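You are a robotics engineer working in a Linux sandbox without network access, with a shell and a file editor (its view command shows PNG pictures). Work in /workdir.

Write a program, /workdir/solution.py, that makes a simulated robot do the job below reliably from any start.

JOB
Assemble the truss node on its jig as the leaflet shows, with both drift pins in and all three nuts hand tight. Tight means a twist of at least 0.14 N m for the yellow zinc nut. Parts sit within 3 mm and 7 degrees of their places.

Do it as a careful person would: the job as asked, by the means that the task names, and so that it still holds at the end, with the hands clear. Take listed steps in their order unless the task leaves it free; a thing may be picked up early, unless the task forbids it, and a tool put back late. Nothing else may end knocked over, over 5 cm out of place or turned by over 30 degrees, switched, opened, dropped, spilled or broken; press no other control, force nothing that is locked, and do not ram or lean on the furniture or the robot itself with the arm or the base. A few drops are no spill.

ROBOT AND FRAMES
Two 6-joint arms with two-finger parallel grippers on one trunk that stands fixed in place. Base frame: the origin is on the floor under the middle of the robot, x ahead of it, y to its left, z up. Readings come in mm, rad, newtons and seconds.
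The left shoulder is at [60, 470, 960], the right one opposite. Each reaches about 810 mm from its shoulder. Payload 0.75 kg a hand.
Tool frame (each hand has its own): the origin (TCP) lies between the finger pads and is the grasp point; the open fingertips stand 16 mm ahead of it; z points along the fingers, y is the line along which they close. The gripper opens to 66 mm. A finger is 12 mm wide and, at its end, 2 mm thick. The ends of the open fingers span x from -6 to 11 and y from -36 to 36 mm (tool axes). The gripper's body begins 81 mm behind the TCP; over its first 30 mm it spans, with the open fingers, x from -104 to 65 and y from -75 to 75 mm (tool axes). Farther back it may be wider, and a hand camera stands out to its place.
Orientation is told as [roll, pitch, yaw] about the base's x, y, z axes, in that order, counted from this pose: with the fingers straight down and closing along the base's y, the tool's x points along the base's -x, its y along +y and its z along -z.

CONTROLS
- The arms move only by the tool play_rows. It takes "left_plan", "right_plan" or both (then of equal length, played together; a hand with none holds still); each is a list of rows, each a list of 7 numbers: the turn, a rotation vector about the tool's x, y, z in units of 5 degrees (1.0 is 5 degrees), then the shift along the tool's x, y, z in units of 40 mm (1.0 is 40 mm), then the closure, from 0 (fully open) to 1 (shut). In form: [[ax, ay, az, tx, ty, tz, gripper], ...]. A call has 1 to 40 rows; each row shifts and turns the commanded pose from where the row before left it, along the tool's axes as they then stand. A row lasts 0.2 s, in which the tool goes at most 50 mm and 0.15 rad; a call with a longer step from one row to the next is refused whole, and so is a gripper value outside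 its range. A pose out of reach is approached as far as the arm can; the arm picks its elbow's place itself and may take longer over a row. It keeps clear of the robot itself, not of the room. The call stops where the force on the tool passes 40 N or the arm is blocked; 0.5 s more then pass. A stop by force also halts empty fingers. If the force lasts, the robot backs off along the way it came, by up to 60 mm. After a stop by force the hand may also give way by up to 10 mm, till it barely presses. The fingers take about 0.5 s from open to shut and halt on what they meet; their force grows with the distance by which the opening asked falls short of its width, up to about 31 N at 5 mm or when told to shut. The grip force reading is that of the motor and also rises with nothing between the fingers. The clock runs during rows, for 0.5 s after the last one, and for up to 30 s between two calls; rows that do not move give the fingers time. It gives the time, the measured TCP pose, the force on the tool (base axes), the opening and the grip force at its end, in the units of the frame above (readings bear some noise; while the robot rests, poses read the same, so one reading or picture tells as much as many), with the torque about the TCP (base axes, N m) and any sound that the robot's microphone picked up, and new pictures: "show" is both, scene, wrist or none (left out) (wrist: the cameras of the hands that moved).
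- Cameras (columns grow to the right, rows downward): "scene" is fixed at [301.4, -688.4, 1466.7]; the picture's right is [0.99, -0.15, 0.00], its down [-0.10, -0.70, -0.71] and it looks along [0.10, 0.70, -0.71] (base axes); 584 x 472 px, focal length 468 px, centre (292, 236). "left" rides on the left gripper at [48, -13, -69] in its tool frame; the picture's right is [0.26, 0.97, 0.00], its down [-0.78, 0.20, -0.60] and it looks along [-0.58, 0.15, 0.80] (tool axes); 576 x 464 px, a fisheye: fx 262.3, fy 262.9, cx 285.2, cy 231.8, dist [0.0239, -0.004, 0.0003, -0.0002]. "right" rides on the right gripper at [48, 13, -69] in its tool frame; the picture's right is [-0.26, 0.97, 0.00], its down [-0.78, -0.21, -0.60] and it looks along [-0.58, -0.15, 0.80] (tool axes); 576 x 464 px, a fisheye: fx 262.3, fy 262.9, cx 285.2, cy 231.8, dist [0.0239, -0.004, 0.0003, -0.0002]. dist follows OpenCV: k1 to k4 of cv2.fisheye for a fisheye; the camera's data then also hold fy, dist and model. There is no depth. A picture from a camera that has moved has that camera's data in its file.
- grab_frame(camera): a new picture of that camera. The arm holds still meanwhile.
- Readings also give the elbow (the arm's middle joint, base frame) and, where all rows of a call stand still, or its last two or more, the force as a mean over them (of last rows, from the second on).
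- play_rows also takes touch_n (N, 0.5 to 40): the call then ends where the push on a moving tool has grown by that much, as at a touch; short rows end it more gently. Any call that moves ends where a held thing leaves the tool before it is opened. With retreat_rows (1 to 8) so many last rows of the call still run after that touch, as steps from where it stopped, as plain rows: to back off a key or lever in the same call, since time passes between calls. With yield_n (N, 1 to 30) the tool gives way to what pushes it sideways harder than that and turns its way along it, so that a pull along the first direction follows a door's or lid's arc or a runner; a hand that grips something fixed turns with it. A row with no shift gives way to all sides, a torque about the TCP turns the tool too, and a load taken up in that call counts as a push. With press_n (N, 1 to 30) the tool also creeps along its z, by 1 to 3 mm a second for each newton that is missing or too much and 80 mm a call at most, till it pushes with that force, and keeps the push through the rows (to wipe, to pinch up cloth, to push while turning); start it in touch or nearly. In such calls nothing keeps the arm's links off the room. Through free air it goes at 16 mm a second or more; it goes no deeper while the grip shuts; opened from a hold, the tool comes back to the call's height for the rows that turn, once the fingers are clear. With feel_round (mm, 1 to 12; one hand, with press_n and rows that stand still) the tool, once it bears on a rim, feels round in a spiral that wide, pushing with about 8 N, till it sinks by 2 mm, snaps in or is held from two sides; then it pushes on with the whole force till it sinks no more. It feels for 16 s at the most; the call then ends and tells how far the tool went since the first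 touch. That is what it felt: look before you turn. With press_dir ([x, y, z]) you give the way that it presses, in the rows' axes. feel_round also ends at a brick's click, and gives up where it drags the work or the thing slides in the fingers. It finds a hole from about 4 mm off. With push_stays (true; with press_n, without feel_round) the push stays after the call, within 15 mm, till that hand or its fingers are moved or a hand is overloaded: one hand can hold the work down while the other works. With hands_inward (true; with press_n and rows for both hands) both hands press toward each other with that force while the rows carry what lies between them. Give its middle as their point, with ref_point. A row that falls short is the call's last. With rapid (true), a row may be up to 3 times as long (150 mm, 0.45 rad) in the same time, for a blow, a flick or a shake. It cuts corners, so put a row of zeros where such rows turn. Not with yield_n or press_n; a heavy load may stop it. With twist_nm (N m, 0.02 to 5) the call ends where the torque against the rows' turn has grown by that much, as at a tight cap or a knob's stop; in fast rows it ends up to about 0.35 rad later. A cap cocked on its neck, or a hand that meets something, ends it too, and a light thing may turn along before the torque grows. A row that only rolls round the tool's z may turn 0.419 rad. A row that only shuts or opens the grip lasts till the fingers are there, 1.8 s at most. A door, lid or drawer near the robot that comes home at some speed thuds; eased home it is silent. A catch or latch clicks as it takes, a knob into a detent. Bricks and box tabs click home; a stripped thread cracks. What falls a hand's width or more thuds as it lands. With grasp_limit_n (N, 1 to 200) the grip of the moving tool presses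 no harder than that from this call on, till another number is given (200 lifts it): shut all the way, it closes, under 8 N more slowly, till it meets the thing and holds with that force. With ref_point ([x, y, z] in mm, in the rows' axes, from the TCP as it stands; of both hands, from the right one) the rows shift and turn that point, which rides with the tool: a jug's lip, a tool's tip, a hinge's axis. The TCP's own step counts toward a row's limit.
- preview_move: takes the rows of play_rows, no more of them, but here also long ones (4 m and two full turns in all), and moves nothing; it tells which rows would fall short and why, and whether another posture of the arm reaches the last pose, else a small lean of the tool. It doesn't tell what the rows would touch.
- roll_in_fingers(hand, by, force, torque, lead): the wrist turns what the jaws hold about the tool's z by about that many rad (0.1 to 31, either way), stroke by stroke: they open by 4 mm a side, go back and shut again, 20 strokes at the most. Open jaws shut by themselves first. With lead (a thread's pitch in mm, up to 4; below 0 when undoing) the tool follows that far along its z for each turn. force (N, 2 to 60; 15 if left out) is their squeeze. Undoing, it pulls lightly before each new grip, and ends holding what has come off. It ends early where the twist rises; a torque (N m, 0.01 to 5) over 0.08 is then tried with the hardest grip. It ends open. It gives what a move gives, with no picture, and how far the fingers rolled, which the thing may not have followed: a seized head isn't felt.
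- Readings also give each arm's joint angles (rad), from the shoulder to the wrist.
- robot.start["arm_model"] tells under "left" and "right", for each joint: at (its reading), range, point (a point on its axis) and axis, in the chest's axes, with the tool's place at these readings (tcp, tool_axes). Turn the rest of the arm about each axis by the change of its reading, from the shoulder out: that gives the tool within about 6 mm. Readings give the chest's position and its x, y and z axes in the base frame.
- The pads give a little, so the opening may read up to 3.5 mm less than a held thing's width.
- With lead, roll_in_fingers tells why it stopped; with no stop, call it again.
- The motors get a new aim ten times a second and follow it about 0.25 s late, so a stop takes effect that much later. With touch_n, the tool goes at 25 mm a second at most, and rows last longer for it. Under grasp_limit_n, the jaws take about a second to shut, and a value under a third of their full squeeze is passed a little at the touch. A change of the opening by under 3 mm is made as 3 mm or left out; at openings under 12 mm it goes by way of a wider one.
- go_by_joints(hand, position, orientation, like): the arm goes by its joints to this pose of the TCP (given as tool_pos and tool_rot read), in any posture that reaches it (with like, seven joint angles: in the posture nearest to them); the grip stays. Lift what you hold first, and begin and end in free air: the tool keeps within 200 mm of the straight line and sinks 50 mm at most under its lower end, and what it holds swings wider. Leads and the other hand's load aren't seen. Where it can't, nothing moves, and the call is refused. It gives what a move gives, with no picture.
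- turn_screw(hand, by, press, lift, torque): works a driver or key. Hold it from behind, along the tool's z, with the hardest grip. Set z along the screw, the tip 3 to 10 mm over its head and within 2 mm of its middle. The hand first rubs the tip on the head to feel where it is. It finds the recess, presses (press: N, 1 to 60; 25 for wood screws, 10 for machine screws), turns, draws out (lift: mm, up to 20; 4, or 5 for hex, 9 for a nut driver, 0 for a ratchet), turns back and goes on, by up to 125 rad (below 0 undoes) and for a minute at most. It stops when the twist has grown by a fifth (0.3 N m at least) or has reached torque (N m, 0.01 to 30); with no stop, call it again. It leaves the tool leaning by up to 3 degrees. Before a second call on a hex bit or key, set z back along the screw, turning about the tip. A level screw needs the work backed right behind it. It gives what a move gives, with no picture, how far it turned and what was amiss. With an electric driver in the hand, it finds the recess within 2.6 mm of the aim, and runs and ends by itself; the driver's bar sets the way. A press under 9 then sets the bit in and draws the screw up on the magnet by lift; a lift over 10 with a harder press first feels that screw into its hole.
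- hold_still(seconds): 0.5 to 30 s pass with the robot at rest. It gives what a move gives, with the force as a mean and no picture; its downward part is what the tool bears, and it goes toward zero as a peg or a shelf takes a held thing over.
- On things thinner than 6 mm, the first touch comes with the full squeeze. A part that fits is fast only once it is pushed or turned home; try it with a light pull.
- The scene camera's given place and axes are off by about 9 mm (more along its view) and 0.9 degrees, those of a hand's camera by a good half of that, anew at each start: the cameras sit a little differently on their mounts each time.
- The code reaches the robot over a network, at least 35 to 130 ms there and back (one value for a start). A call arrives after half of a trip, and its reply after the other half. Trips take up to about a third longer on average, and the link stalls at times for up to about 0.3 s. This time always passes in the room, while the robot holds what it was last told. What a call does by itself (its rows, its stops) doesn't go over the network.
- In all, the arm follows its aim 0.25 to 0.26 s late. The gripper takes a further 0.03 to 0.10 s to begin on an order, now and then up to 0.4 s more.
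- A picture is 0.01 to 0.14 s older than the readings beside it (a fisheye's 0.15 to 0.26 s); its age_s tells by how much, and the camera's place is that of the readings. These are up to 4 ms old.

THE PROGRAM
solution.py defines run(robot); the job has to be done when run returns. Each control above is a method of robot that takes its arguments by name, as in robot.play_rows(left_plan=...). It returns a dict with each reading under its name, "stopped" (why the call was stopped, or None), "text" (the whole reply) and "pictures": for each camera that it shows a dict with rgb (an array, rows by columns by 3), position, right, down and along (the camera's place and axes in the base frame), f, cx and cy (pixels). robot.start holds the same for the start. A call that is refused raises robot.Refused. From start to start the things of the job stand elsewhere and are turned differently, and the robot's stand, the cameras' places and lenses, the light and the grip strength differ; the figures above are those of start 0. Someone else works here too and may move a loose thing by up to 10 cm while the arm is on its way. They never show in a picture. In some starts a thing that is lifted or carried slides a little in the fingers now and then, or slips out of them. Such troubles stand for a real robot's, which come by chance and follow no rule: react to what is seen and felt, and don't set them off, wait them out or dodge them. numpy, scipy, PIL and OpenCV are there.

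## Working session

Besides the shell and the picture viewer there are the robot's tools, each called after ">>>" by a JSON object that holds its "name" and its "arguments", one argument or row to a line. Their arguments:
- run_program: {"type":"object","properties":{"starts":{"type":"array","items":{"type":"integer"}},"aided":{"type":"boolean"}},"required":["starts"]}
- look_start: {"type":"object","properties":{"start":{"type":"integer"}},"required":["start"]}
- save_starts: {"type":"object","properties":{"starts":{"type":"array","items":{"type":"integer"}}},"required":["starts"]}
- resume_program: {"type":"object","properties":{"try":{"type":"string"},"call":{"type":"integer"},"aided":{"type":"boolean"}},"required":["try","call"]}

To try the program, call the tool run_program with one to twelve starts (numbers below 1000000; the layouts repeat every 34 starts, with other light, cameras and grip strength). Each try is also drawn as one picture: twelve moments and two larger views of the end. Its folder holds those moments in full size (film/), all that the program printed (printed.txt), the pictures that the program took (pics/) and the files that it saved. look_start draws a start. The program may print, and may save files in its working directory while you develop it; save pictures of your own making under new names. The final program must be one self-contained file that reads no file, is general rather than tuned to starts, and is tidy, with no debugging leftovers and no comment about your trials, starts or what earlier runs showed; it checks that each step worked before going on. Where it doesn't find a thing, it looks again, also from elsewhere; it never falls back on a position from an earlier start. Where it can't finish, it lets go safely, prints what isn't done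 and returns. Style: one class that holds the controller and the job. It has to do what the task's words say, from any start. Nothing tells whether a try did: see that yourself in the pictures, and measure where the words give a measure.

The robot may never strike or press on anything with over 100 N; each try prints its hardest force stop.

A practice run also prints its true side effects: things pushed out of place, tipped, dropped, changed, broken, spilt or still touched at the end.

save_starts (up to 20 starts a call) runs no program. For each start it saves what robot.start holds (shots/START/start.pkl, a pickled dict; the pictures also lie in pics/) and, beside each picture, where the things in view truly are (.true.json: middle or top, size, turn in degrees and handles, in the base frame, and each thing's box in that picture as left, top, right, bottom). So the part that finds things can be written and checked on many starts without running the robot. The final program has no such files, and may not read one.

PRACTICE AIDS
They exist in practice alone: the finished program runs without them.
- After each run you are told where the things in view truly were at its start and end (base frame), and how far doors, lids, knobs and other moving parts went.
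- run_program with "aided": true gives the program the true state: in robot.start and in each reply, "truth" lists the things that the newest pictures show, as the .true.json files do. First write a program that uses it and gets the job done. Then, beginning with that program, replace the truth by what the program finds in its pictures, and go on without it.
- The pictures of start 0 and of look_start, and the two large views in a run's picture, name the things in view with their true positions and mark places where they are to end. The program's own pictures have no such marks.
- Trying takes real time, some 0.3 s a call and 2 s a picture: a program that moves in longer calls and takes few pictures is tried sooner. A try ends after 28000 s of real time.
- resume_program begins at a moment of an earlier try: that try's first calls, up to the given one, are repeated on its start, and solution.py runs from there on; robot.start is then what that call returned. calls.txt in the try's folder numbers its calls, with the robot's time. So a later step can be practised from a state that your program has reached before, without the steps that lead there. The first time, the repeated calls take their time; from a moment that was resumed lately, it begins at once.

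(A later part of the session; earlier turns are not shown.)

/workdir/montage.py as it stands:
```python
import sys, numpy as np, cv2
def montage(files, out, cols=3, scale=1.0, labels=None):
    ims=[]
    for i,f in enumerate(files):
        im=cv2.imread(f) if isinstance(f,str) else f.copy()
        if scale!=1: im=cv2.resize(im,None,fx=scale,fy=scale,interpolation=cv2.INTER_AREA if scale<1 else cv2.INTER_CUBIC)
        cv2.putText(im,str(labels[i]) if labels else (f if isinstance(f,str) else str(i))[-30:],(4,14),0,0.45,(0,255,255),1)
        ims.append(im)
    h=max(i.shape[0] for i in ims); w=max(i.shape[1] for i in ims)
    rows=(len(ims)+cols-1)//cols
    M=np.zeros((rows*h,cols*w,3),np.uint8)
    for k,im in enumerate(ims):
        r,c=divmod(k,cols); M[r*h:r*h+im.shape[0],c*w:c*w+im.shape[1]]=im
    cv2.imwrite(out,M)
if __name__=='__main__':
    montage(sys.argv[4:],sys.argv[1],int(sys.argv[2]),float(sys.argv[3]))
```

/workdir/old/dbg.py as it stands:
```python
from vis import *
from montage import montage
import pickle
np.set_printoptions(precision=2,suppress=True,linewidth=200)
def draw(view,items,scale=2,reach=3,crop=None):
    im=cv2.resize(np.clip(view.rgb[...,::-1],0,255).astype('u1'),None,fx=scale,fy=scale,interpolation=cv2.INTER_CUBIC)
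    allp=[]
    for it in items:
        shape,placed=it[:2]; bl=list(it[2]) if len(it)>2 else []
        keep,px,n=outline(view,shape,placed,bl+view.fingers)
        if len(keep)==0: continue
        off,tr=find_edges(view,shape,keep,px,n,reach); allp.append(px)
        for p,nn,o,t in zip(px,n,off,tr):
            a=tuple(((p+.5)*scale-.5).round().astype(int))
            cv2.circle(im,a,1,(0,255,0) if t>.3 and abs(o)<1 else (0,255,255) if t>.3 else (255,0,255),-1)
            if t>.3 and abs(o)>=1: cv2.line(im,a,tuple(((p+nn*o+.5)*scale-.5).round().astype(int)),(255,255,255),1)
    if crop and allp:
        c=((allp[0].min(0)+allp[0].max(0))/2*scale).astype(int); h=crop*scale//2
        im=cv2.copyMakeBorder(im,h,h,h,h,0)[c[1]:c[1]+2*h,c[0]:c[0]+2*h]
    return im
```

```bash
cd /workdir; cat geo.py vis.py
```

```text
"""Assembles the truss node on its jig: tube strut, braces, drift pins, washers and nuts, in that order.

The jig, the parts and the fingers are fitted to the edges in the cameras' pictures. The fits of the jig and the
fingers calibrate the arms as the work goes on. Lengths are in mm, angles in rad; a pose is a 4 x 4 matrix.
"""
from types import SimpleNamespace as Record

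import cv2
import numpy as np
from scipy.spatial.transform import Rotation

DEGREE = np.pi / 180


# ---------------------------------------------------------------- poses

def shift(x=0.0, y=0.0, z=0.0):
    at = np.stack(np.broadcast_arrays(x, y, z), -1)
    out = np.tile(np.eye(4), at.shape[:-1] + (1, 1))
    out[..., :3, 3] = at
    return out


def pose(at, axes):
    out = shift(*np.moveaxis(np.asarray(at, float), -1, 0))
    out[..., :3, :3] = axes
    return out


def turn_about(axis, angle):
    out, (i, j) = np.tile(np.eye(4), np.shape(angle) + (1, 1)), ((1, 2), (2, 0), (0, 1))[axis]
    out[..., i, i] = out[..., j, j] = np.cos(angle)
    out[..., j, i], out[..., i, j] = np.sin(angle), -np.sin(angle)
    return out


def rot_x(angle):
    return turn_about(0, angle)


def rot_y(angle):
    return turn_about(1, angle)


def rot_z(angle):
    return turn_about(2, angle)


def turns(count):
    """Equal steps round a full turn."""
    return np.arange(count) * 2 * np.pi / count


def inverse(frame):
    back = np.swapaxes(frame[..., :3, :3], -1, -2)
    return pose(-(back @ frame[..., :3, 3:])[..., 0], back)


def carry(frame, points):
    """Rows of points, taken from the frame (or from each of a stack of frames) to its parent."""
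    return np.asarray(points, float) @ np.swapaxes(frame[..., :3, :3], -1, -2) + frame[..., None, :3, 3]


def place_of(frame):
    return frame[..., :3, 3]


def from_twist(twist):
    """Pose from six numbers: a shift, then a rotation vector."""
    twist = np.array(twist, float)
    return pose(twist[..., :3], Rotation.from_rotvec(twist[..., 3:]).as_matrix())


def to_twist(frame):
    return np.concatenate([place_of(frame), Rotation.from_matrix(frame[..., :3, :3]).as_rotvec()], -1)


def adjoint(frame):
    """Takes a small twist from the frame's own axes to its parent's."""
    out = np.zeros((6, 6))
    out[:3, :3] = out[3:, 3:] = frame[:3, :3]
    out[:3, 3:] = np.cross(frame[:3, 3], frame[:3, :3].T).T
    return out


def spread(mm, degrees):
    """Covariance of a twist from standard deviations along and about the axes."""
    return np.diag(np.r_[np.ones(3) * mm, np.ones(3) * degrees * DEGREE] ** 2)


def length(vectors):
    return np.linalg.norm(vectors, axis=-1)


def unit(vectors):
    return vectors / np.maximum(length(vectors), 1e-12)[..., None]


def wrap(angle, period=2 * np.pi):
    return (angle + period / 2) % period - period / 2


def ramp(value, low, high):
    """0 at low, 1 at high, straight in between."""
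    return np.clip((value - low) / (high - low), 0, 1)


def heading(frame):
    return np.arctan2(frame[..., 1, 0], frame[..., 0, 0])


def lean(frame):
    """Angle between the frame's z and the vertical, whichever way up."""
    return np.arccos(np.minimum(np.abs(frame[..., 2, 2]), 1))


def levelled(frame):
    return shift(*place_of(frame)) @ rot_z(heading(frame))


# ---------------------------------------------------------------- shapes

BLUE, RED, YELLOW, ZINC, GREY, DARK, WOOD = range(7)


def ring(outline, z):
    return np.c_[np.asarray(outline, float), np.full(len(outline), float(z))]


def circle(radius, corners=32, centre=(0, 0)):
    return np.c_[np.cos(turns(corners)), np.sin(turns(corners))] * radius + centre


def oblong(x0, x1, y0, y1, bevel=0.0):
    if not bevel:
        return np.array([[x0, y0], [x1, y0], [x1, y1], [x0, y1]], float)
    return np.array([[x0 + bevel, y0], [x1 - bevel, y0], [x1, y0 + bevel], [x1, y1 - bevel],
                     [x1 - bevel, y1], [x0 + bevel, y1], [x0, y1 - bevel], [x0, y0 + bevel]], float)


def solid(rings, paint, step=3.0, creases=False):
    """Convex solid through stacked rings of corners, with points along its edges to look for."""
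    corners = np.array(rings, float)
    ahead = np.roll(corners, -1, axis=1)
    middle = corners.mean((0, 1))
    sides = np.cross(ahead[1:] - corners[:-1], corners[1:] - ahead[:-1])
    caps = np.cross(corners[[0, -1]] - middle, ahead[[0, -1]] - middle).sum(1)[:, None] + 0 * sides[:1]
    normals = unit(np.concatenate([caps[:1], sides, caps[1:]]))
    anchors = np.concatenate([corners[:1], corners[:-1], corners[-1:]])
    normals *= np.sign(((anchors - middle) * normals).sum(-1, keepdims=True))
    planes = np.concatenate([normals, -(normals * anchors).sum(-1, keepdims=True)], -1)
    start, end, face_a, face_b = (np.concatenate([a.reshape(-1, 3), b.reshape(-1, 3)]) for a, b in (
        (corners, corners[:-1]), (ahead, corners[1:]),
        (normals[:-1], normals[1:-1]), (normals[1:], np.roll(normals[1:-1], 1, axis=1))))
    counts = np.maximum(1, np.round(length(end - start) / step)).astype(int)
    edge = np.repeat(np.arange(len(counts)), counts)
    along = np.concatenate([(np.arange(n) + 0.5) / n for n in counts])[:, None]
    hull = Record(planes=np.vstack([planes[0, :1], planes[1:-1].reshape(-1, 4), planes[-1, :1]]),
                  corners=corners.reshape(-1, 3))
    return Record(points=start[edge] + (end - start)[edge] * along, tangent=unit(end - start)[edge],
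                  face_a=face_a[edge], face_b=face_b[edge], paint=np.full(len(edge), paint),
                  crease=((face_a * face_b).sum(1) < 0.8)[edge] & creases, hulls=[hull])


def prism(outline, z0, z1, paint, **options):
    return solid([ring(outline, z0), ring(outline, z1)], paint, **options)


def block(x0, x1, y0, y1, z0, z1, paint=WOOD, **options):
    return prism(oblong(x0, x1, y0, y1), z0, z1, paint, **options)


def bore(radius, z0, z1, paint, centre=(0, 0), corners=24):
    """The two rims of a hole along z."""
    rim = circle(1.0, corners)
    inward = np.tile(ring(-rim, 0), (2, 1))
    face = np.repeat([[0, 0, -1.0], [0, 0, 1.0]], corners, axis=0)
    return Record(points=np.vstack([ring(rim * radius + centre, z0), ring(rim * radius + centre, z1)]),
                  tangent=np.cross(face, inward), face_a=face, face_b=inward,
                  paint=np.full(2 * corners, paint), crease=np.ones(2 * corners, bool), hulls=[])


def join(*shapes):
    out = Record(hulls=[hull for shape in shapes for hull in shape.hulls])
    for name in ('points', 'tangent', 'face_a', 'face_b', 'paint', 'crease'):
        setattr(out, name, np.concatenate([getattr(shape, name) for shape in shapes]))
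    return out


def moved_hulls(hulls, frame):
    back = inverse(frame)
    return [Record(planes=hull.planes @ back, corners=carry(frame, hull.corners)) for hull in hulls]


def moved(shape, frame):
    turn = frame[:3, :3].T
    return Record(points=carry(frame, shape.points), tangent=shape.tangent @ turn, face_a=shape.face_a @ turn,
                  face_b=shape.face_b @ turn, paint=shape.paint, crease=shape.crease,
                  hulls=moved_hulls(shape.hulls, frame))


def distance(points, hulls):
    """About how far each point lies outside the hulls; below zero inside."""
    return np.min([(points @ hull.planes[:, :3].T + hull.planes[:, 3]).max(-1) for hull in hulls], 0)


def hidden(eye, points, hulls, margin=0.0):
    """Which points lie behind one of the hulls, grown by the margin, as seen from the eye."""
    out = np.zeros(len(points), bool)
    for hull in hulls:
        height = hull.planes[:, :3] @ eye + hull.planes[:, 3] - margin
        slope = (points - eye) @ hull.planes[:, :3].T
        cut = -height / np.where(np.abs(slope) < 1e-9, 1e-9, slope)
        enter = np.maximum(np.where(slope < 0, cut, 0).max(1), 0)
        out |= enter < np.minimum(np.where(slope < 0, np.inf, cut).min(1), 1)
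    return out


def thinned(points, gap):
    """One of the points from each cell of a grid."""
    return points[np.unique(np.floor(points / gap), axis=0, return_index=True)[1]]
from geo import *


# ---------------------------------------------------------------- pictures

def make_view(picture):
    """A picture with its lens and the camera's pose as the robot gives it."""
    axes = Rotation.from_matrix(np.array([picture['right'], picture['down'], picture['along']]).T).as_matrix()
    given = pose(picture['position'], axes)
    return Record(rgb=cv2.GaussianBlur(picture['rgb'].astype(np.float32), (0, 0), 0.7),
                  centre=np.array([picture['cx'], picture['cy']]),
                  focal=np.array([picture['f'], picture.get('fy', picture['f'])]),
                  dist=np.array(picture['dist']) if picture.get('model') == 'fisheye' else None,
                  given=given, frame=given, fingers=[], paints=None, open=None)


def project(view, points):
    """Pixels of points given in the camera's frame."""
    if view.dist is None:
        return points[..., :2] / np.maximum(points[..., 2:], 1e-3) * view.focal + view.centre
    radius = np.maximum(np.hypot(points[..., 0], points[..., 1]), 1e-9)
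    angle = np.arctan2(radius, points[..., 2])
    bent = angle * np.polyval(np.r_[view.dist[::-1], 1], np.minimum(angle, 1.6) ** 2)
    return points[..., :2] * (bent / radius)[..., None] * view.focal + view.centre


def rays(view, pixels):
    """Directions of pixels in the camera's frame."""
    flat = (np.asarray(pixels, float) - view.centre) / view.focal
    if view.dist is None:
        return unit(np.concatenate([flat, np.ones(flat.shape[:-1] + (1,))], -1))
    angle = bent = length(flat)[..., None]
    for _ in range(5):
        angle = bent / np.polyval(np.r_[view.dist[::-1], 1], angle ** 2)
    return np.concatenate([unit(flat) * np.sin(angle), np.cos(angle)], -1)


def sample(image, pixels):
    pixels = np.asarray(pixels, np.float32)
    return cv2.remap(image, pixels[..., 0], pixels[..., 1], cv2.INTER_LINEAR, borderMode=cv2.BORDER_REPLICATE)


def in_picture(view, pixels, border=4):
    height, width = view.rgb.shape[:2]
    inside = ((pixels > border) & (pixels < (width - 1 - border, height - 1 - border))).all(-1)
    if view.dist is not None:
        inside &= length(pixels - view.centre) < 283 - border
    return inside


def paints(rgb):
    """How much each colour looks like each paint, from 0 to 1, along a new last axis."""
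    logs, bright = np.log(rgb + 4), rgb.max(-1)
    red, blue = logs[..., 0] - logs[..., 1], logs[..., 2] - logs[..., 1]
    return np.stack([
        ramp(blue - red, 0.3, 0.6) * ramp(blue, 0.0, 0.12) * ramp(bright, 35, 55),
        ramp(red + 0.6 * blue, 0.2, 0.34) * ramp(bright, 40, 60),
        ramp(-blue, 0.55, 0.75) * ramp(bright, 70, 100),
        np.maximum(ramp(-blue - 0.8 * red, 0.22, 0.42), ramp(-blue, 0.55, 0.7)) * ramp(bright, 25, 40),
        ramp(np.hypot(red - 0.03, blue + 0.03), 0.27, 0.15) * ramp(bright, 45, 70),
        1 - ramp(bright, 50, 85),
        ramp(np.hypot(red - 0.26, 0.7 * (blue + 0.35)), 0.22, 0.14) * ramp(bright, 45, 70)], -1)


def paint_maps(view):
    """The paints of each pixel, and which pixels show the room, not the fingers or the lens's rim."""
    if view.paints is None:
        view.paints = paints(view.rgb)
    if view.open is None:
        height, width = view.rgb.shape[:2]
        pixels = np.stack(np.meshgrid(np.arange(1.5, width, 4), np.arange(1.5, height, 4)), -1)
        behind = hidden(np.zeros(3), 500 * rays(view, pixels.reshape(-1, 2)), view.fingers, 1.0)
        free = in_picture(view, pixels, 3) & ~behind.reshape(pixels.shape[:2])
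        view.open = cv2.resize(free.astype(np.float32), (width, height)) > 0.9
    return view.paints, view.open


# ---------------------------------------------------------------- finding things by their paint

def make_probe(inside, paint, around, around_paint):
    """Points that should show their paint, and points round them that should not."""
    return Record(points=np.vstack([inside, around]),
                  paint=np.r_[np.broadcast_to(paint, len(inside)), np.broadcast_to(around_paint, len(around))],
                  weight=np.r_[np.full(len(inside), 1 / len(inside)), np.full(len(around), -1 / len(around))])


def evidence(views, probe, poses):
    """How well the probe's paints show at each pose, summed over the views: 1 for each perfect match."""
    total = np.zeros(len(poses))
    for view in views:
        maps, free = paint_maps(view)
        pixels = project(view, carry(inverse(view.frame) @ poses, probe.points))
        columns, rows = (np.clip(pixels[..., i] + 0.5, 0, free.shape[1 - i] - 1).astype(int) for i in (0, 1))
        value = (maps[rows, columns, probe.paint] - 0.2 * (probe.weight > 0)) * free[rows, columns]
        total += value @ probe.weight / 0.8
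    return total


def climb(views, probe, start, doubt, random, rounds=6, count=150):
    """The pose near the start with the most evidence, and that evidence."""
    best, score = start, evidence(views, probe, start[None])[0]
    for _ in range(rounds):
        twists = random.normal(size=(count, 6)) @ np.linalg.cholesky(doubt).T
        scores = evidence(views, probe, start @ from_twist(twists))
        leaders = np.argsort(-scores)[:count // 8]
        if scores[leaders[0]] > score:
            best, score = start @ from_twist(twists[leaders[0]]), scores[leaders[0]]
        start = start @ from_twist(twists[leaders].mean(0))
        doubt = 0.25 * doubt + 0.75 * np.cov(twists[leaders].T)
    return best, score


def painted_spots(view, paint, low, high, random, count):
    """Points between two heights on the rays of pixels with this paint; small patches get more than their share."""
    maps, free = paint_maps(view)
    _, patches, stats, _ = cv2.connectedComponentsWithStats(((maps[..., paint] > 0.5) & free).astype(np.uint8))
    rows, columns = np.nonzero(patches)
    area = stats[patches[rows, columns], cv2.CC_STAT_AREA]
    directions = rays(view, np.c_[columns, rows]) @ view.frame[:3, :3].T
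    weight = (area >= 12) * (directions[:, 2] < -0.25) / np.sqrt(area)
    if not weight.any():
        return np.zeros((0, 3))
    directions = directions[random.choice(len(rows), count, p=weight / weight.sum())]
    eye = place_of(view.frame)
    return eye + directions * ((random.uniform(low, high, count) - eye[2]) / directions[:, 2])[:, None]


# ---------------------------------------------------------------- fitting things to their edges

def outline(view, shape, placed, blockers=()):
    """The shape's edge points that the camera can see, their pixels and the outward normals in the picture."""
    eye = place_of(inverse(placed))
    sight = unit(eye - shape.points)
    front_a, front_b = (sight * shape.face_a).sum(1), (sight * shape.face_b).sum(1)
    rim = (front_a > 0) != (front_b > 0)
    keep = np.flatnonzero(rim | shape.crease & (front_a > 0))
    points = carry(placed, shape.points[keep])
    pixels = project(view, points)
    seen = in_picture(view, pixels) & (points[:, 2] > 5)
    keep, points, pixels = keep[seen], points[seen], pixels[seen]
    seen = ~hidden(eye, shape.points[keep] + 0.3 * sight[keep], shape.hulls, -0.05)
    seen &= ~hidden(np.zeros(3), points * 0.99, blockers, 0.5)
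    keep, points, pixels = keep[seen], points[seen], pixels[seen]
    ahead = project(view, points + 0.1 * shape.tangent[keep] @ placed[:3, :3].T) - pixels
    normals = unit(ahead[:, ::-1] * (1, -1))
    outward = np.where(rim[keep, None] & ~shape.crease[keep, None], shape.face_a[keep] + shape.face_b[keep],
                       np.where(front_a[keep, None] > 0, shape.face_b[keep], shape.face_a[keep]))
    outside = project(view, points + 0.1 * outward @ placed[:3, :3].T) - pixels
    return keep, pixels, normals * np.sign((outside * normals).sum(1))[:, None]


def edge_scores(view, shape, keep, pixels, normals, reach):
    """How well each half-pixel step along each normal looks like that edge."""
    steps = np.arange(-2 * reach - 5, 2 * reach + 6) * 0.5
    line = pixels[:, None] + normals[:, None] * steps[:, None]
    side = normals[:, None, ::-1] * (1, -1)
    rgb = (sample(view.rgb, line + side) + sample(view.rgb, line) + sample(view.rgb, line - side)) / 3
    kinds = paints(rgb)
    own = np.take_along_axis(kinds, shape.paint[keep, None, None], 2)[..., 0]
    slope = length(rgb[:, 7:-3] - rgb[:, 3:-7])
    strength = slope / (slope + 12 + 0.1 * rgb[:, 5:-5].max(2))
    differs = np.where(shape.crease[keep, None], 1 - 0.4 * own[:, 10:],
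                       (1 - own[:, 10:]) * (1 - 0.8 * kinds[:, 10:, DARK]))
    score = strength * own[:, :-10] * differs * in_picture(view, line[:, 5:-5], 2)
    return steps[5:-5], score, slope


def find_edges(view, shape, keep, pixels, normals, reach):
    """Distance along each normal to the best matching edge, and how far to trust it."""
    steps, score, slope = edge_scores(view, shape, keep, pixels, normals, reach + 1)
    peak = (slope[:, 1:-1] >= slope[:, :-2]) & (slope[:, 1:-1] > slope[:, 2:])
    score = score[:, 1:-1] * peak
    best = (score * np.exp(-0.5 * (steps[1:-1] / (0.8 * reach)) ** 2)).argmax(1)
    rows = np.arange(len(best))
    before, at, after = (slope[rows, best + i] for i in range(3))
    offset = steps[best + 1] + 0.25 * (after - before) / np.maximum(2 * at - before - after, 1e-3)
    return np.clip(offset, -reach - 1, reach + 1), ramp(score[rows, best], 0.08, 0.45)


def edge_jacobian(view, placed, points, normals):
    """Change of each point's distance along its normal with a twist of the shape."""
    inside = carry(placed, points)
    base = project(view, inside)
    slope = np.stack([((project(view, inside + 0.01 * axis) - base) * normals).sum(1) * 100
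                      for axis in placed[:3, :3].T], 1)
    return np.c_[slope, np.cross(points, slope)]


def track(view, shape, guess, doubt, blockers=(), reaches=(12, 8, 5, 3, 2), start=None):
    """Fits the shape's pose in the camera's frame to the picture's edges, from a guess with this covariance."""
    placed, prior = guess if start is None else start, np.linalg.inv(doubt)
    fit = Record(placed=guess, doubt=doubt, count=0.0, share=0.0, seen=0)
    for reach in reaches:
        keep, pixels, normals = outline(view, shape, placed, blockers)
        if len(keep) < 6:
            break
        offset, trust = find_edges(view, shape, keep, pixels, normals, reach)
        jacobian = edge_jacobian(view, placed, shape.points[keep], normals)
        away, step = to_twist(inverse(placed) @ guess), np.zeros(6)
        for width in np.geomspace(reach, max(0.5, reach / 6), 5):
            weight = trust / (1 + ((offset - jacobian @ step) / width) ** 2) ** 2
            weight /= (width + 0.3) ** 2 * max(1, np.sqrt(weight.sum() / 25))
            after = np.linalg.inv((jacobian.T * weight) @ jacobian + prior)
            step = after @ ((jacobian.T * weight) @ offset + prior @ away)
        placed = placed @ from_twist(step)
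        count = (trust * (np.abs(offset - jacobian @ step) < 1)).sum()
        fit = Record(placed=placed, doubt=after, count=count, share=count / len(keep), seen=len(keep))
    return fit


def absorb(doubt, slope, expected, guess, fit):
    """Kalman step of a state that moves a shape's pose by this slope: its change and its new covariance."""
    gain = doubt @ slope.T @ np.linalg.inv(expected)
    after = doubt - gain @ (expected - fit.doubt) @ gain.T
    return gain @ to_twist(inverse(guess) @ fit.placed), (after + after.T) / 2
```

```bash
cd /workdir; cat arm.py things.py dbg.py; cat tmp/t1.py
```

```text
from vis import *


# ---------------------------------------------------------------- the arms

DOWN = rot_y(np.pi)
UPPER_ARM, ELBOW_OFFSET, FOREARM, HAND = 300.0, 59.5, 300.0, 199.72
ELBOW_BEND = np.arctan2(ELBOW_OFFSET, UPPER_ARM)
JOINTS_LOW = np.array([-1.2, -0.9, 0.55, -2.4, 0.15, -2.88])
JOINTS_HIGH = np.array([1.6, 1.19, 2.6, 2.4, 2.1, 2.88])
TIP = np.array([3.4, 0, 15.8])
WIDEST = 66.0


def forward(arm, joints):
    """The tool's pose at these joint angles (or at each row of them)."""
    waist, shoulder, elbow, roll, pitch, spin = np.moveaxis(joints, -1, 0)
    return (shift(*arm.shoulder) @ rot_z(-arm.side * waist) @ rot_y(shoulder) @ shift(ELBOW_OFFSET, 0, UPPER_ARM)
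            @ rot_y(elbow) @ shift(z=FOREARM) @ rot_z(-arm.side * roll) @ rot_y(pitch) @ rot_z(-arm.side * spin)
            @ shift(z=HAND))


def backward(arm, tool):
    """Joint angles for tool poses, elbow up; a pose out of reach gives a straight elbow."""
    wrist = place_of(tool) - HAND * tool[..., :3, 2] - arm.shoulder
    upper = np.hypot(UPPER_ARM, ELBOW_OFFSET)
    bend = np.arccos(np.clip((length(wrist) ** 2 - upper ** 2 - FOREARM ** 2) / (2 * upper * FOREARM), -1, 1))
    bearing = np.arctan2(wrist[..., 1], wrist[..., 0])
    upper_pitch = (np.arctan2(length(wrist[..., :2]), wrist[..., 2])
                   - np.arctan2(FOREARM * np.sin(bend), upper + FOREARM * np.cos(bend)))
    rest = rot_y(-upper_pitch - bend) @ rot_z(-bearing) @ tool
    return np.stack([-arm.side * bearing, upper_pitch - ELBOW_BEND, bend + ELBOW_BEND,
                     -arm.side * np.arctan2(rest[..., 1, 2], rest[..., 0, 2]), np.arccos(np.clip(rest[..., 2, 2], -1, 1)),
                     -arm.side * np.arctan2(rest[..., 2, 1], -rest[..., 2, 0])], -1)


def tool_jacobian(arm, joints):
    """The tool's twist, in its own axes, for a change of each joint."""
    tools = forward(arm, joints + np.vstack([np.zeros(6), 1e-5 * np.eye(6)]))
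    return to_twist(inverse(tools[0]) @ tools[1:]).T * 1e5


def read_joints(arm, reply):
    """Joint angles from a reply, sharpened by the tool's pose, which is given more finely."""
    joints = np.delete(reply[arm.name + '_joint angles'], 2)
    axes = Rotation.from_euler('xyz', reply[arm.name + '_tool_rot']).as_matrix()
    error = to_twist(inverse(forward(arm, joints)) @ pose(reply[arm.name + '_tool_pos'], axes) @ DOWN)
    weight = np.repeat([0.01, 1], 3)
    rows = np.vstack([tool_jacobian(arm, joints) * weight[:, None], np.eye(6)])
    return joints + np.linalg.lstsq(rows, np.r_[error * weight, np.zeros(6)], rcond=None)[0]


def strain(joints):
    """Cost of a posture: it rises near the limits and near a straight elbow or wrist, and is endless beyond them."""
    room = np.minimum(joints - JOINTS_LOW, JOINTS_HIGH - joints)
    cost = (ramp(room, np.array([0.2, 0.1, 0.3, 1.2, 0.4, 0.5]), 0) ** 2).sum(-1)
    return np.where((room > 0).all(-1), cost + 0.03 * np.abs(joints[..., 5]), np.inf)


def make_finger():
    """The finger on the tool's +y side, shut: a wedge with a round bulge at its root, and the carriage behind."""
    wedge = solid([ring([(-22.7, 6.0), (19.5, 6.0), (19.7, 27.5), (-22.7, 27.5)], -42),
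                   ring([(-1.6, 0.07), (8.45, 0.07), (8.25, 1.9), (-1.6, 1.9)], TIP[2])], DARK, step=2)
    across, along = circle(1.0).T
    bulge = solid([np.c_[16.35 + 9.85 * across, 6.85 - along, -50.15 + 9.85 * along],
                   np.c_[16.35 + 11.05 * across, 25.2 + 1.2 * across - 0.35 * along, -50.15 + 11.05 * along]], DARK)
    bulge.paint = np.where(bulge.points[:, 0] > 17, DARK, BLUE)
    out = join(wedge, bulge)
    out.hulls += solid([ring(oblong(-28, 27, 8, 26), -85), ring(oblong(-23, 20, 6, 26), -42)], DARK).hulls
    return out


FINGER = make_finger()
FINGER_POINTS = np.vstack([FINGER.hulls[0].corners, thinned(FINGER.points[FINGER.points[:, 2] > -15], 4),
                           thinned(FINGER.points[FINGER.points[:, 2] <= -15], 10)])
BODY = join(block(-30, 35, -75, 75, -115, -78, step=15), block(-106, -30, -42, 42, -135, -81, step=15),
            block(35, 66, -34, 34, -105, -60, step=15), prism(circle(45, 8), -240, -115, DARK, step=30))


def finger_frames(width):
    return shift(y=width / 2), shift(y=-width / 2) @ np.diag([1.0, -1, 1, 1])


def fingers(width):
    return join(*(moved(FINGER, frame) for frame in finger_frames(width)))


def finger_points(width):
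    return np.vstack([carry(frame, FINGER_POINTS) for frame in finger_frames(width)])


def finger_probe(width):
    """Points on the fingers' edges, set a little inward, and points in the air round their tips."""
    shape = fingers(width)
    outward = unit(shape.face_a + shape.face_b)
    wedge = (shape.paint == DARK) & (shape.points[:, 2] > -38)
    around = (shape.points + 3 * outward)[wedge & (shape.points[:, 2] > -15)]
    return make_probe(thinned((shape.points - outward)[wedge], 4), DARK, thinned(around, 3), DARK)
from arm import *


# ---------------------------------------------------------------- the jig; its origin is under the chord's middle

TABLE = 740.0
PLATE_TOP, GUSSET_TOP, CHORD_TOP, STUD_TOP = 12.0, 36.0, 52.0, 58.5
TUBE_LINE, LEFT_LINE, RIGHT_LINE = rot_z(0.0), rot_z(45 * DEGREE), rot_z(-45 * DEGREE)
STUDS = [TUBE_LINE @ shift(75), LEFT_LINE @ shift(95), RIGHT_LINE @ shift(95)]
SOCKETS = [LEFT_LINE @ shift(225), RIGHT_LINE @ shift(195)]
PITCH = 1.75


def make_jig():
    plate = oblong(-29.6, 224.6, -195, 195)
    pieces = [
        solid([ring(plate, 0), ring(plate, PLATE_TOP - 0.8), ring(plate - 0.8 * np.sign(plate), PLATE_TOP)], BLUE, 5),
        moved(prism(oblong(PLATE_TOP, CHORD_TOP, -24.9, 24.9, 1.7), -180, 180, RED, step=5),
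              pose((0, 0, 0), [[0, 1, 0], [0, 0, 1], [1, 0, 0]])),
        prism([(24, -115), (59.7, -115), (101.7, -73), (101.7, 73), (59.7, 115), (24, 115)], 27.7, GUSSET_TOP, RED),
        block(188.3, 205.3, -25.5, 25.5, PLATE_TOP, 22, BLUE, creases=True),
        block(188.3, 205.3, 19.1, 25.5, 22, 40, BLUE, creases=True),
        block(188.3, 205.3, -25.5, -19.1, 22, 40, BLUE, creases=True)]
    stud = solid([ring(circle(radius, 16), z) for radius, z in ((5.95, GUSSET_TOP), (5.95, 55.5), (5.1, STUD_TOP))],
                 GREY, step=2.5, creases=True)
    pieces += [moved(stud, frame) for frame in STUDS]
    for x, y, _ in place_of(np.array(SOCKETS)):
        pieces += [block(x - 18.8, x + 18.8, y - 18.8, y + 18.8, PLATE_TOP, GUSSET_TOP, BLUE, creases=True),
                   bore(6.75, PLATE_TOP, GUSSET_TOP, BLUE, (x, y))]
    return join(*pieces)


def jig_probe():
    grid = np.stack(np.meshgrid(np.arange(-20, 220, 17), np.arange(-187, 190, 22)), -1).reshape(-1, 2)
    red = distance(ring(grid, 32), JIG.hulls[1:3]) < -4
    blue = distance(ring(grid, 32), JIG.hulls[1:3]) > 15
    around = thinned(block(-45, 240, -210, 210, 0, 1, step=10).points, 25)
    return make_probe(np.vstack([ring(grid[red], GUSSET_TOP), ring(grid[blue], PLATE_TOP)]),
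                      np.repeat([RED, BLUE], [red.sum(), blue.sum()]), around, BLUE)


JIG = make_jig()
JIG_PROBE = jig_probe()

# The holder's origin is under its middle washer, the rest's under the short brace; x points away from the robot.
HOLDER = join(block(-110.5, 114.5, -85, 85, 0, 10), block(54, 114.5, -85, 85, 10, 40), block(-3, 3, -80, 80, 10, 18))
REST = join(block(-125, 125, -100, 100, 0, 8), block(-122, 41, 40, 50, 8, 21), block(-122, 41, -50, -40, 8, 21),
            block(53, 122, -45, -35, 8, 21))
LEAFLET = join(*(block(z / 2, 195, -212, 212, z, z + 15) for z in range(0, 265, 15)))
LEAFLET_PROBE = make_probe(
    np.array([(z / 2, y, z) for z in (5, 20, 60, 130, 200) for y in np.linspace(-204, 204, 9)]), GREY,
    np.array([(-10, y, 0) for y in np.linspace(-200, 200, 12)] + [(z / 2, y, z) for y in (-225, 225) for z in (3, 20)]),
    GREY)


# ---------------------------------------------------------------- the parts; z is along a part's hole or a pin

def grip(at, tilt, depth=TIP[2], offset=TIP[0]):
    """The tool's pose when it closes along y on the point at, which lies this far along the fingers."""
    return shift(*at) @ rot_y(tilt) @ DOWN @ shift(-offset, 0, -depth)


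def flat_grips(bottom, limit, edge=0.0):
    """Grips on a flat part, with the fingertips' lower corner at the height bottom, and their costs."""
    grips, costs = [], []
    for tilt in np.arange(-limit, limit + 1, 5) * DEGREE:
        toward = np.clip(tilt / (10 * DEGREE), -1, 1) * edge
        height = bottom + (5 * np.abs(np.sin(tilt)) - toward * np.sin(tilt))
        grips.append(grip((0, 0, height), tilt, offset=TIP[0] - toward))
        costs.append((tilt / (30 * DEGREE)) ** 2)
    return np.array(grips), np.array(costs)


def make_kind(name, paint, shape, width, mass, twins, stances, grips, hole=0.0, band=2.0, drop=0.0):
    """A kind of part.

    width: across the grip. twins: turns that leave it as it was. stances: ways it may lie, each with the lowest and
    highest its middle may be over the table. hole: x of the hole that goes on a stud. drop: how far it may fall.
    """
    corners = np.vstack([hull.corners for hull in shape.hulls])
    low, high = corners.min(0), corners.max(0)
    random = np.random.default_rng(0)
    cloud = random.uniform(low - 7, high + 7, (6000, 3))
    outside = distance(cloud, shape.hulls)
    holes = shape.points[shape.crease & ((shape.face_b * shape.face_a).sum(1) == 0)
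                         & (distance(shape.points + 3 * shape.face_b, shape.hulls) < 0.01)]
    solid_there = np.ones(len(cloud), bool)
    for centre in (hole, -hole) if len(holes) else ():
        solid_there &= length(cloud[:, :2] - (centre, 0)) > 6.8
    inside = cloud[(outside < -0.7) & solid_there][:40]
    around = cloud[(outside > 3) & (outside < 7) & (np.abs(cloud[:, 2]) < band)][:40]
    return Record(name=name, paint=paint, shape=shape, width=width, mass=mass, twins=np.array(twins), stances=stances,
                  grips=grips[0], grip_costs=grips[1], hole=hole, drop=drop, half=high,
                  probe=make_probe(inside, paint, around, paint), points=np.vstack([corners, thinned(shape.points, 6)]))


def make_tube():
    tab = prism([(-80, -17), (-77, -19.9), (-3, -19.9), (-3, 19.9), (-77, 19.9), (-80, 17)], -3.9, 3.9, RED, creases=True)
    pipe = moved(prism(circle(16.85, 40), -20, 80, RED, creases=True), rot_y(np.pi / 2))
    options = [(roll, tilt, flip) for roll in np.arange(-90, 91, 10) * DEGREE for tilt in np.arange(-40, 41, 10) * DEGREE
               for flip in (0, np.pi)]
    grips = np.array([shift(8) @ rot_x(roll) @ rot_z(flip) @ grip((0, 0, 0), tilt, 6, 2.5) for roll, tilt, flip in options])
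    costs = np.array([(tilt / (35 * DEGREE)) ** 2 + (roll / (60 * DEGREE)) ** 2 for roll, tilt, _ in options])
    return make_kind('tube strut', RED, join(tab, pipe, bore(6.75, -3.9, 3.9, RED, (-60, 0))), 33.7, 0.38,
                     rot_x(turns(2)), [(rot_x(roll * DEGREE), 15, 50) for roll in (-38, 0, 38)], (grips, costs), hole=-60)


def make_brace(name, paint, half, mass):
    holes = [bore(6.85, -3.95, 3.95, paint, (x, 0)) for x in (20 - half, half - 20)]
    shape = join(prism(oblong(0.2 - half, half - 0.2, -19.8, 19.8, 3), -3.95, 3.95, paint), *holes)
    return make_kind(name, paint, shape, 40, mass, rot_z(turns(2)), [(np.eye(4), 3, 58)], flat_grips(-3.2, 45),
                     hole=20 - half)


def make_pin():
    shape = solid([ring(circle(radius, 16), z) for radius, z in ((3.9, -42.5), (6.3, -27.5), (6.3, 27.5), (3.9, 42.5))],
                  DARK, step=2)
    options = [(station, tilt) for station in (0, 7, 14, 21) for tilt in np.arange(-110, 111, 10) * DEGREE]
    grips = np.array([grip((0, 0, station), tilt, 7, 2.5) for station, tilt in options])
    costs = np.array([(tilt / (60 * DEGREE)) ** 2 for _, tilt in options])
    return make_kind('drift pin', DARK, shape, 12.6, 0.07, rot_z(turns(24)),
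                     [(np.eye(4), 50, 58), (rot_y(np.pi / 2), 5, 50)], (grips, costs), band=50)


def make_washer():
    shape = join(prism(circle(14.05), -1.5, 1.5, GREY), bore(6.4, -1.5, 1.5, GREY))
    shallow, deep = flat_grips(-1.3, 30, 2.5), flat_grips(-3.5, 30, 2.5)
    return make_kind('washer', GREY, shape, 28, 0.01, rot_z(turns(24)), [(np.eye(4), 1, 55)],
                     (np.vstack([deep[0], shallow[0]]), np.r_[deep[1], shallow[1] + 0.5]), drop=3.0)


def make_nut():
    shape = join(prism(circle(10.95, 6) @ [[0, 1], [1, 0]] @ rot_z(np.pi / 6)[:2, :2], -4.9, 4.9, ZINC, step=2, creases=True),
                 bore(5.9, -4.9, 4.9, ZINC))
    return make_kind('nut', ZINC, shape, 19, 0.015, rot_z(turns(6)),
                     [(np.eye(4), 4, 60), (np.eye(4), 4, 20), (rot_x(np.pi / 2), 8, 25)], flat_grips(-3.0, 35, 1.5))


TUBE, PIN, WASHER, NUT = make_tube(), make_pin(), make_washer(), make_nut()
LONG_BRACE, SHORT_BRACE = make_brace('long brace', GREY, 85, 0.41), make_brace('short brace', YELLOW, 70, 0.33)
COUNTS = [(TUBE, 1), (LONG_BRACE, 1), (SHORT_BRACE, 1), (PIN, 2), (WASHER, 3), (NUT, 3)]
from things import *
from montage import montage
import pickle, json, glob, os, sys, time
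np.set_printoptions(precision=2,suppress=True,linewidth=200)
def draw(view,items,scale=2,reach=3,crop=None,gamma=1):
    im=cv2.resize(np.clip(255*(view.rgb[...,::-1]/255)**gamma,0,255).astype('u1'),None,fx=scale,fy=scale,interpolation=cv2.INTER_CUBIC)
    allp=[]
    for it in items:
        shape,placed=it[:2]; bl=list(it[2]) if len(it)>2 else view.fingers
        keep,px,n=outline(view,shape,placed,bl)
        if len(keep)==0: continue
        off,tr=find_edges(view,shape,keep,px,n,reach); allp.append(px)
        for p,nn,o,t in zip(px,n,off,tr):
            a=tuple(((p+.5)*scale-.5).round().astype(int))
            cv2.circle(im,a,1 if scale>1.2 else 0,(0,255,0) if t>.3 and abs(o)<1 else (0,255,255) if t>.3 else (255,0,255),-1)
    if crop:
        c=(np.clip(project(view,items[0][1][:3,3]),0,[575,463])*scale).astype(int); h=int(crop*scale//2)
        im=cv2.copyMakeBorder(im,h,h,h,h,0)[c[1]:c[1]+2*h,c[0]:c[0]+2*h]
    return im
from dbg import *
print(NUT.shape.hulls[0].corners[:6]); print(len(FINGER_POINTS),len(BODY.points),len(JIG.points),len(JIG_PROBE.points),[(k.name,len(k.probe.points),len(k.points),len(k.grips)) for k,_ in COUNTS])
A={h:Record(name=h,side=s,shoulder=np.array([60,470*s,960.])) for h,s in(('left',1),('right',-1))}
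rng=np.random.default_rng(0); ims=[]
for s in range(34):
    st=pickle.load(open(f'shots/{s}/start.pkl','rb'))
    for h in A:
        q=read_joints(A[h],st); T=forward(A[h],q); assert abs(backward(A[h],T)-q).max()<1e-6
        v=make_view(st['pictures'][h]); M=inverse(T)@v.given; v.frame=M; w=st[h+'_width']
        Ad=adjoint(inverse(M)); D=Ad@spread(5,.6)@Ad.T
        Ad=adjoint(M); D=Ad@spread(5,.6)@Ad.T
        t0=time.time(); b,sc=climb([v],finger_probe(w),np.eye(4),D,rng); t1=time.time()
        f=track(v,fingers(w),inverse(M),D,reaches=(16,12,8,5,3,2),start=inverse(M)@b)
        d=to_twist(inverse(M)@inverse(f.placed)); d[3:]/=DEGREE
        print(s,h[0],place_of(M),'sc %.2f share %.2f'%(sc,f.share),d,'%.2f %.2f'%(t1-t0,time.time()-t1))
        if f.share<.55: ims.append(draw(v,[(fingers(w),f.placed)],1,gamma=.7))
if ims: montage(ims[:12],'tmp/m.png',4)
```

View /workdir/start0/pics/000_scene.png

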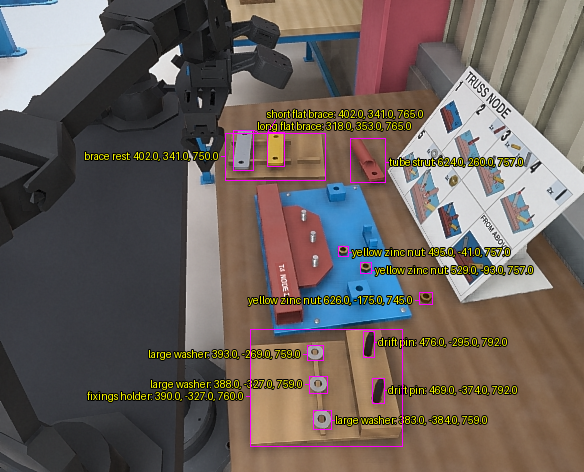

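```bash
cd /workdir; cat base.py kin.py | head -120; cat shots/0/pics/000_scene.true.json | head -c 3000; echo; ls runs runs/008_start0; python -c "
import pickle
s=pickle.load(open('shots/0/start.pkl','rb'));print(s.keys());print(s['text'][:3000])"
```

```text
import pickle, time
from kin import *
R0 = np.diag([-1.0, 1.0, -1.0])
def rpy(r, p, y): return Rot.from_euler('xyz', [r, p, y]).as_matrix() @ R0
def radial(h, p, tilt=0, spin=0):
    a = np.arctan2(p[1] - (470 if h == 'left' else -470), p[0] - 60)
    return Rz(a) @ Ry(-np.radians(tilt)) @ Rz(np.radians(spin)) @ R0
class X:
    def __init__(s, robot):
        s.r = robot; s.last = robot.start; s.log = [('start', {}, robot.start, {})]; s.grip = {'left': 0, 'right': 0}; s.cmd = {}
    def call(s, name, **k):
        o = getattr(s.r, name)(**k)
        s.log.append((name, k, o, dict(s.cmd)))
        if 'left_tool_pos' in o: s.last = o
        return o
    def pose(s, h): return np.array(s.last[h + '_tool_pos']), rpy(*s.last[h + '_tool_rot'])
    def jump(s, h, p, R):
        s.cmd[h] = ik(h, np.array(p, float), R, 0)
        return s.call('go_by_joints', hand=h, position=[float(v) for v in p], orientation=list(Rot.from_matrix(R @ R0).as_euler('xyz')))
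    def rows(s, h, qs):
        out = []; p0, Ra = fk(h, s.cmd[h])
        for q in qs:
            p, R = fk(h, q)
            out.append(list(Rot.from_matrix(Ra.T @ R).as_rotvec() / np.radians(5)) + list(Ra.T @ (p - p0) / 40) + [s.grip[h]])
            p0, Ra = p, R
        s.cmd[h] = qs[-1]
        return out
    def play(s, h, qs, **k):
        o = s.call('play_rows', **{h + '_plan': s.rows(h, qs)}, **k)
        if o['stopped'] or 'out of reach' in o['text']: print(h, qs[-1].round(2), o['stopped'], [l[50:] for l in o['text'].split('\n') if 'reach' in l])
        return o
    def joint(s, h, q, grip=None, wait=0, **k):
        if grip is not None: s.grip[h] = grip
        q0 = s.cmd[h]; d = np.abs(q - q0); n = int(max(1, np.ceil(d.sum() / 0.14), np.ceil(d[:3].sum() / 0.07)))
        qs = [q0 + (q - q0) * (i + 1) / n for i in range(n)] + [q] * wait
        for i in range(0, len(qs), 40): o = s.play(h, qs[i:i + 40], **k)
        return o
    def move(s, h, p, R, **k):
        q = ik(h, np.array(p, float), R, 0)
        if q[1] > 1.19 or q[2] < 0.3 or abs(q[5]) > 3 or q[4] > 2.15 or abs(q[3]) > 2: print('skip', p, q.round(2)); return
        return s.joint(h, q, **k)
    def look(s, h): return s.call('grab_frame', camera=h)
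    def save(s): pickle.dump(s.log, open('log.pkl', 'wb'))
import numpy as np
from scipy.spatial.transform import Rotation as Rot
def Rz(a): c,s=np.cos(a),np.sin(a); return np.array([[c,-s,0],[s,c,0],[0,0,1.]])
def Ry(a): c,s=np.cos(a),np.sin(a); return np.array([[c,0,s],[0,1.,0],[-s,0,c]])
UP=np.array([59.5,0,300.]); FO=300.; HA=199.72
def fk(h,q,jac=False):
    s=1 if h=='left' else -1
    sh=np.array([60,470*s,960.]); R1=Rz(-s*q[0]); R2=R1@Ry(q[1]); el=sh+R2@UP; R3=R2@Ry(q[2]); wr=el+R3[:,2]*FO
    R4=R3@Rz(-s*q[3]); R5=R4@Ry(q[4]); R=R5@Rz(-s*q[5]); p=wr+R[:,2]*HA
    if not jac: return p,R
    A=np.array([[0,0,-s],R1[:,1],R1[:,1],-s*R3[:,2],R4[:,1],-s*R5[:,2]]); O=np.array([sh,sh,el,wr,wr,wr])
    return p,R,np.vstack([np.cross(A,p-O).T,A.T])
def ik(h,p,R,near):
    s=1 if h=='left' else -1
    w=p-R[:,2]*HA-[60,470*s,960.]; q0=-s*np.arctan2(w[1],w[0]); r=np.hypot(w[0],w[1]); D=np.linalg.norm(w); a=np.linalg.norm(UP); off=np.arctan2(UP[0],UP[2])
    c=(D*D-a*a-FO*FO)/(2*a*FO)
    b=np.arccos(np.clip(c,-1,1)); q2=b+off
    q1=np.arctan2(r,w[2])-np.arctan2(FO*np.sin(b),a+FO*np.cos(b))-off
    M=(Rz(-s*q0)@Ry(q1+q2)).T@R
    q4=np.arccos(np.clip(M[2,2],-1,1)); q3=-s*np.arctan2(M[1,2],M[0,2]); q5=-s*np.arctan2(M[2,1],-M[2,0])
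    return np.array([q0,q1,q2,q3,q4,q5])
def q6(o,h): return np.delete(np.array(o[h+'_joint angles']),2)
{"time_s": 0.0, "things": [{"name": "long flat brace", "centre": [318.0, 353.0, 765.0], "size": [170.0, 40.0, 8.0], "yaw": -98.0, "tilt": 0, "foot_top_z": [761.0, 769.0], "box": [233, 130, 253, 170]}, {"name": "short flat brace", "centre": [402.0, 341.0, 765.0], "size": [140.0, 40.0, 8.0], "yaw": -98.0, "tilt": 0, "foot_top_z": [761.0, 769.0], "box": [267, 132, 284, 166]}, {"name": "tube strut", "centre": [624.0, 260.0, 757.0], "size": [40.0, 160.0, 34.0], "yaw": 4.0, "tilt": 0, "foot_top_z": [740.0, 774.0], "box": [350, 138, 385, 182]}, {"name": "drift pin", "centre": [476.0, -295.0, 792.0], "size": [13.0, 13.0, 85.0], "yaw": -95.0, "tilt": 0, "foot_top_z": [750.0, 835.0], "box": [363, 331, 374, 357]}, {"name": "drift pin", "centre": [469.0, -374.0, 792.0], "size": [13.0, 13.0, 85.0], "yaw": -95.0, "tilt": 0, "foot_top_z": [750.0, 835.0], "box": [372, 378, 384, 403]}, {"name": "large washer", "centre": [393.0, -269.0, 759.0], "size": [28.0, 28.0, 3.0], "yaw": -95.0, "tilt": 0, "foot_top_z": [758.0, 761.0], "box": [307, 345, 323, 360]}, {"name": "large washer", "centre": [388.0, -327.0, 759.0], "size": [28.0, 28.0, 3.0], "yaw": -95.0, "tilt": 0, "foot_top_z": [758.0, 761.0], "box": [309, 376, 327, 393]}, {"name": "large washer", "centre": [383.0, -384.0, 759.0], "size": [28.0, 28.0, 3.0], "yaw": -95.0, "tilt": 0, "foot_top_z": [758.0, 761.0], "box": [313, 410, 331, 429]}, {"name": "yellow zinc nut", "centre": [495.0, -41.0, 757.0], "size": [19.0, 22.0, 10.0], "yaw": -89.0, "tilt": 0, "foot_top_z": [752.0, 762.0], "box": [338, 246, 348, 256]}, {"name": "yellow zinc nut", "centre": [626.0, -175.0, 745.0], "size": [19.0, 22.0, 10.0], "yaw": -173.0, "tilt": 0, "foot_top_z":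 [740.0, 750.0], "box": [419, 292, 432, 304]}, {"name": "yellow zinc nut", "centre": [529.0, -93.0, 757.0], "size": [19.0, 22.0, 10.0], "yaw": 176.0, "tilt": 0, "foot_top_z": [752.0, 762.0], "box": [360, 262, 371, 273]}, {"name": "brace rest", "centre": [402.0, 341.0, 750.0], "size": [200.0, 250.0, 21.0], "yaw": -98.0, "tilt": 0, "foot_top_z": [740.0, 761.0], "box": [225, 133, 325, 180]}, {"name": "fixings holder", "centre": [390.0, -327.0, 760.0], "size": [170.0, 225.0, 40.0], "yaw": -95.0, "tilt": 0, "foot_top_z": [740.0, 780.0], "box": [250, 329, 402, 446]}]}
runs:
002_start1
004_start0
005_start0
006_start0
007_start0
008_start0
008_start5

runs/008_start0:
calls.txt
film
film.png
log.pkl
pics
printed.txt
solution.py
dict_keys(['stopped', 'text', 't', 'left_tool_pos', 'left_tool_rot', 'left_contact_force', 'left_ft_torque', 'left_width', 'left_gripper_force', 'left_joint angles', 'left_elbow', 'right_tool_pos', 'right_tool_rot', 'right_contact_force', 'right_ft_torque', 'right_width', 'right_gripper_force', 'right_joint angles', 'right_elbow', 'chest position', 'chest axes', 'pictures', 'arm_model'])
t: 0.0
left_tool_pos: [277.5, 78.4, 1053.3]
left_tool_rot: [0.012, 0.009, -0.004]
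left_contact_force: [-0.3, -0.9, 0.5]
left_ft_torque: [0.02, 0.03, -0.03]
left_width: 66.1
left_gripper_force: 0.1
left_joint angles: [1.063, 0.325, 0.0, 1.154, 0.002, 1.679, 1.058]
left_elbow: [134.0, 337.0, 1225.0]
right_tool_pos: [261.3, -123.5, 1088.3]
right_tool_rot: [-0.014, 0.005, 0.004]
right_contact_force: [0.0, -0.1, 0.3]
right_ft_torque: [0.02, -0.01, 0.03]
right_width: 66.1
right_gripper_force: 0.0
right_joint angles: [1.045, 0.159, 0.0, 1.272, -0.003, 1.724, 1.042]
right_elbow: [112.9, -377.9, 1246.9]
chest position: [0.0, 0.0, 960.0]
chest axes: [[1.0, 0.0, 0.0], [0.0, 1.0, 0.0], [0.0, 0.0, 1.0]]
```

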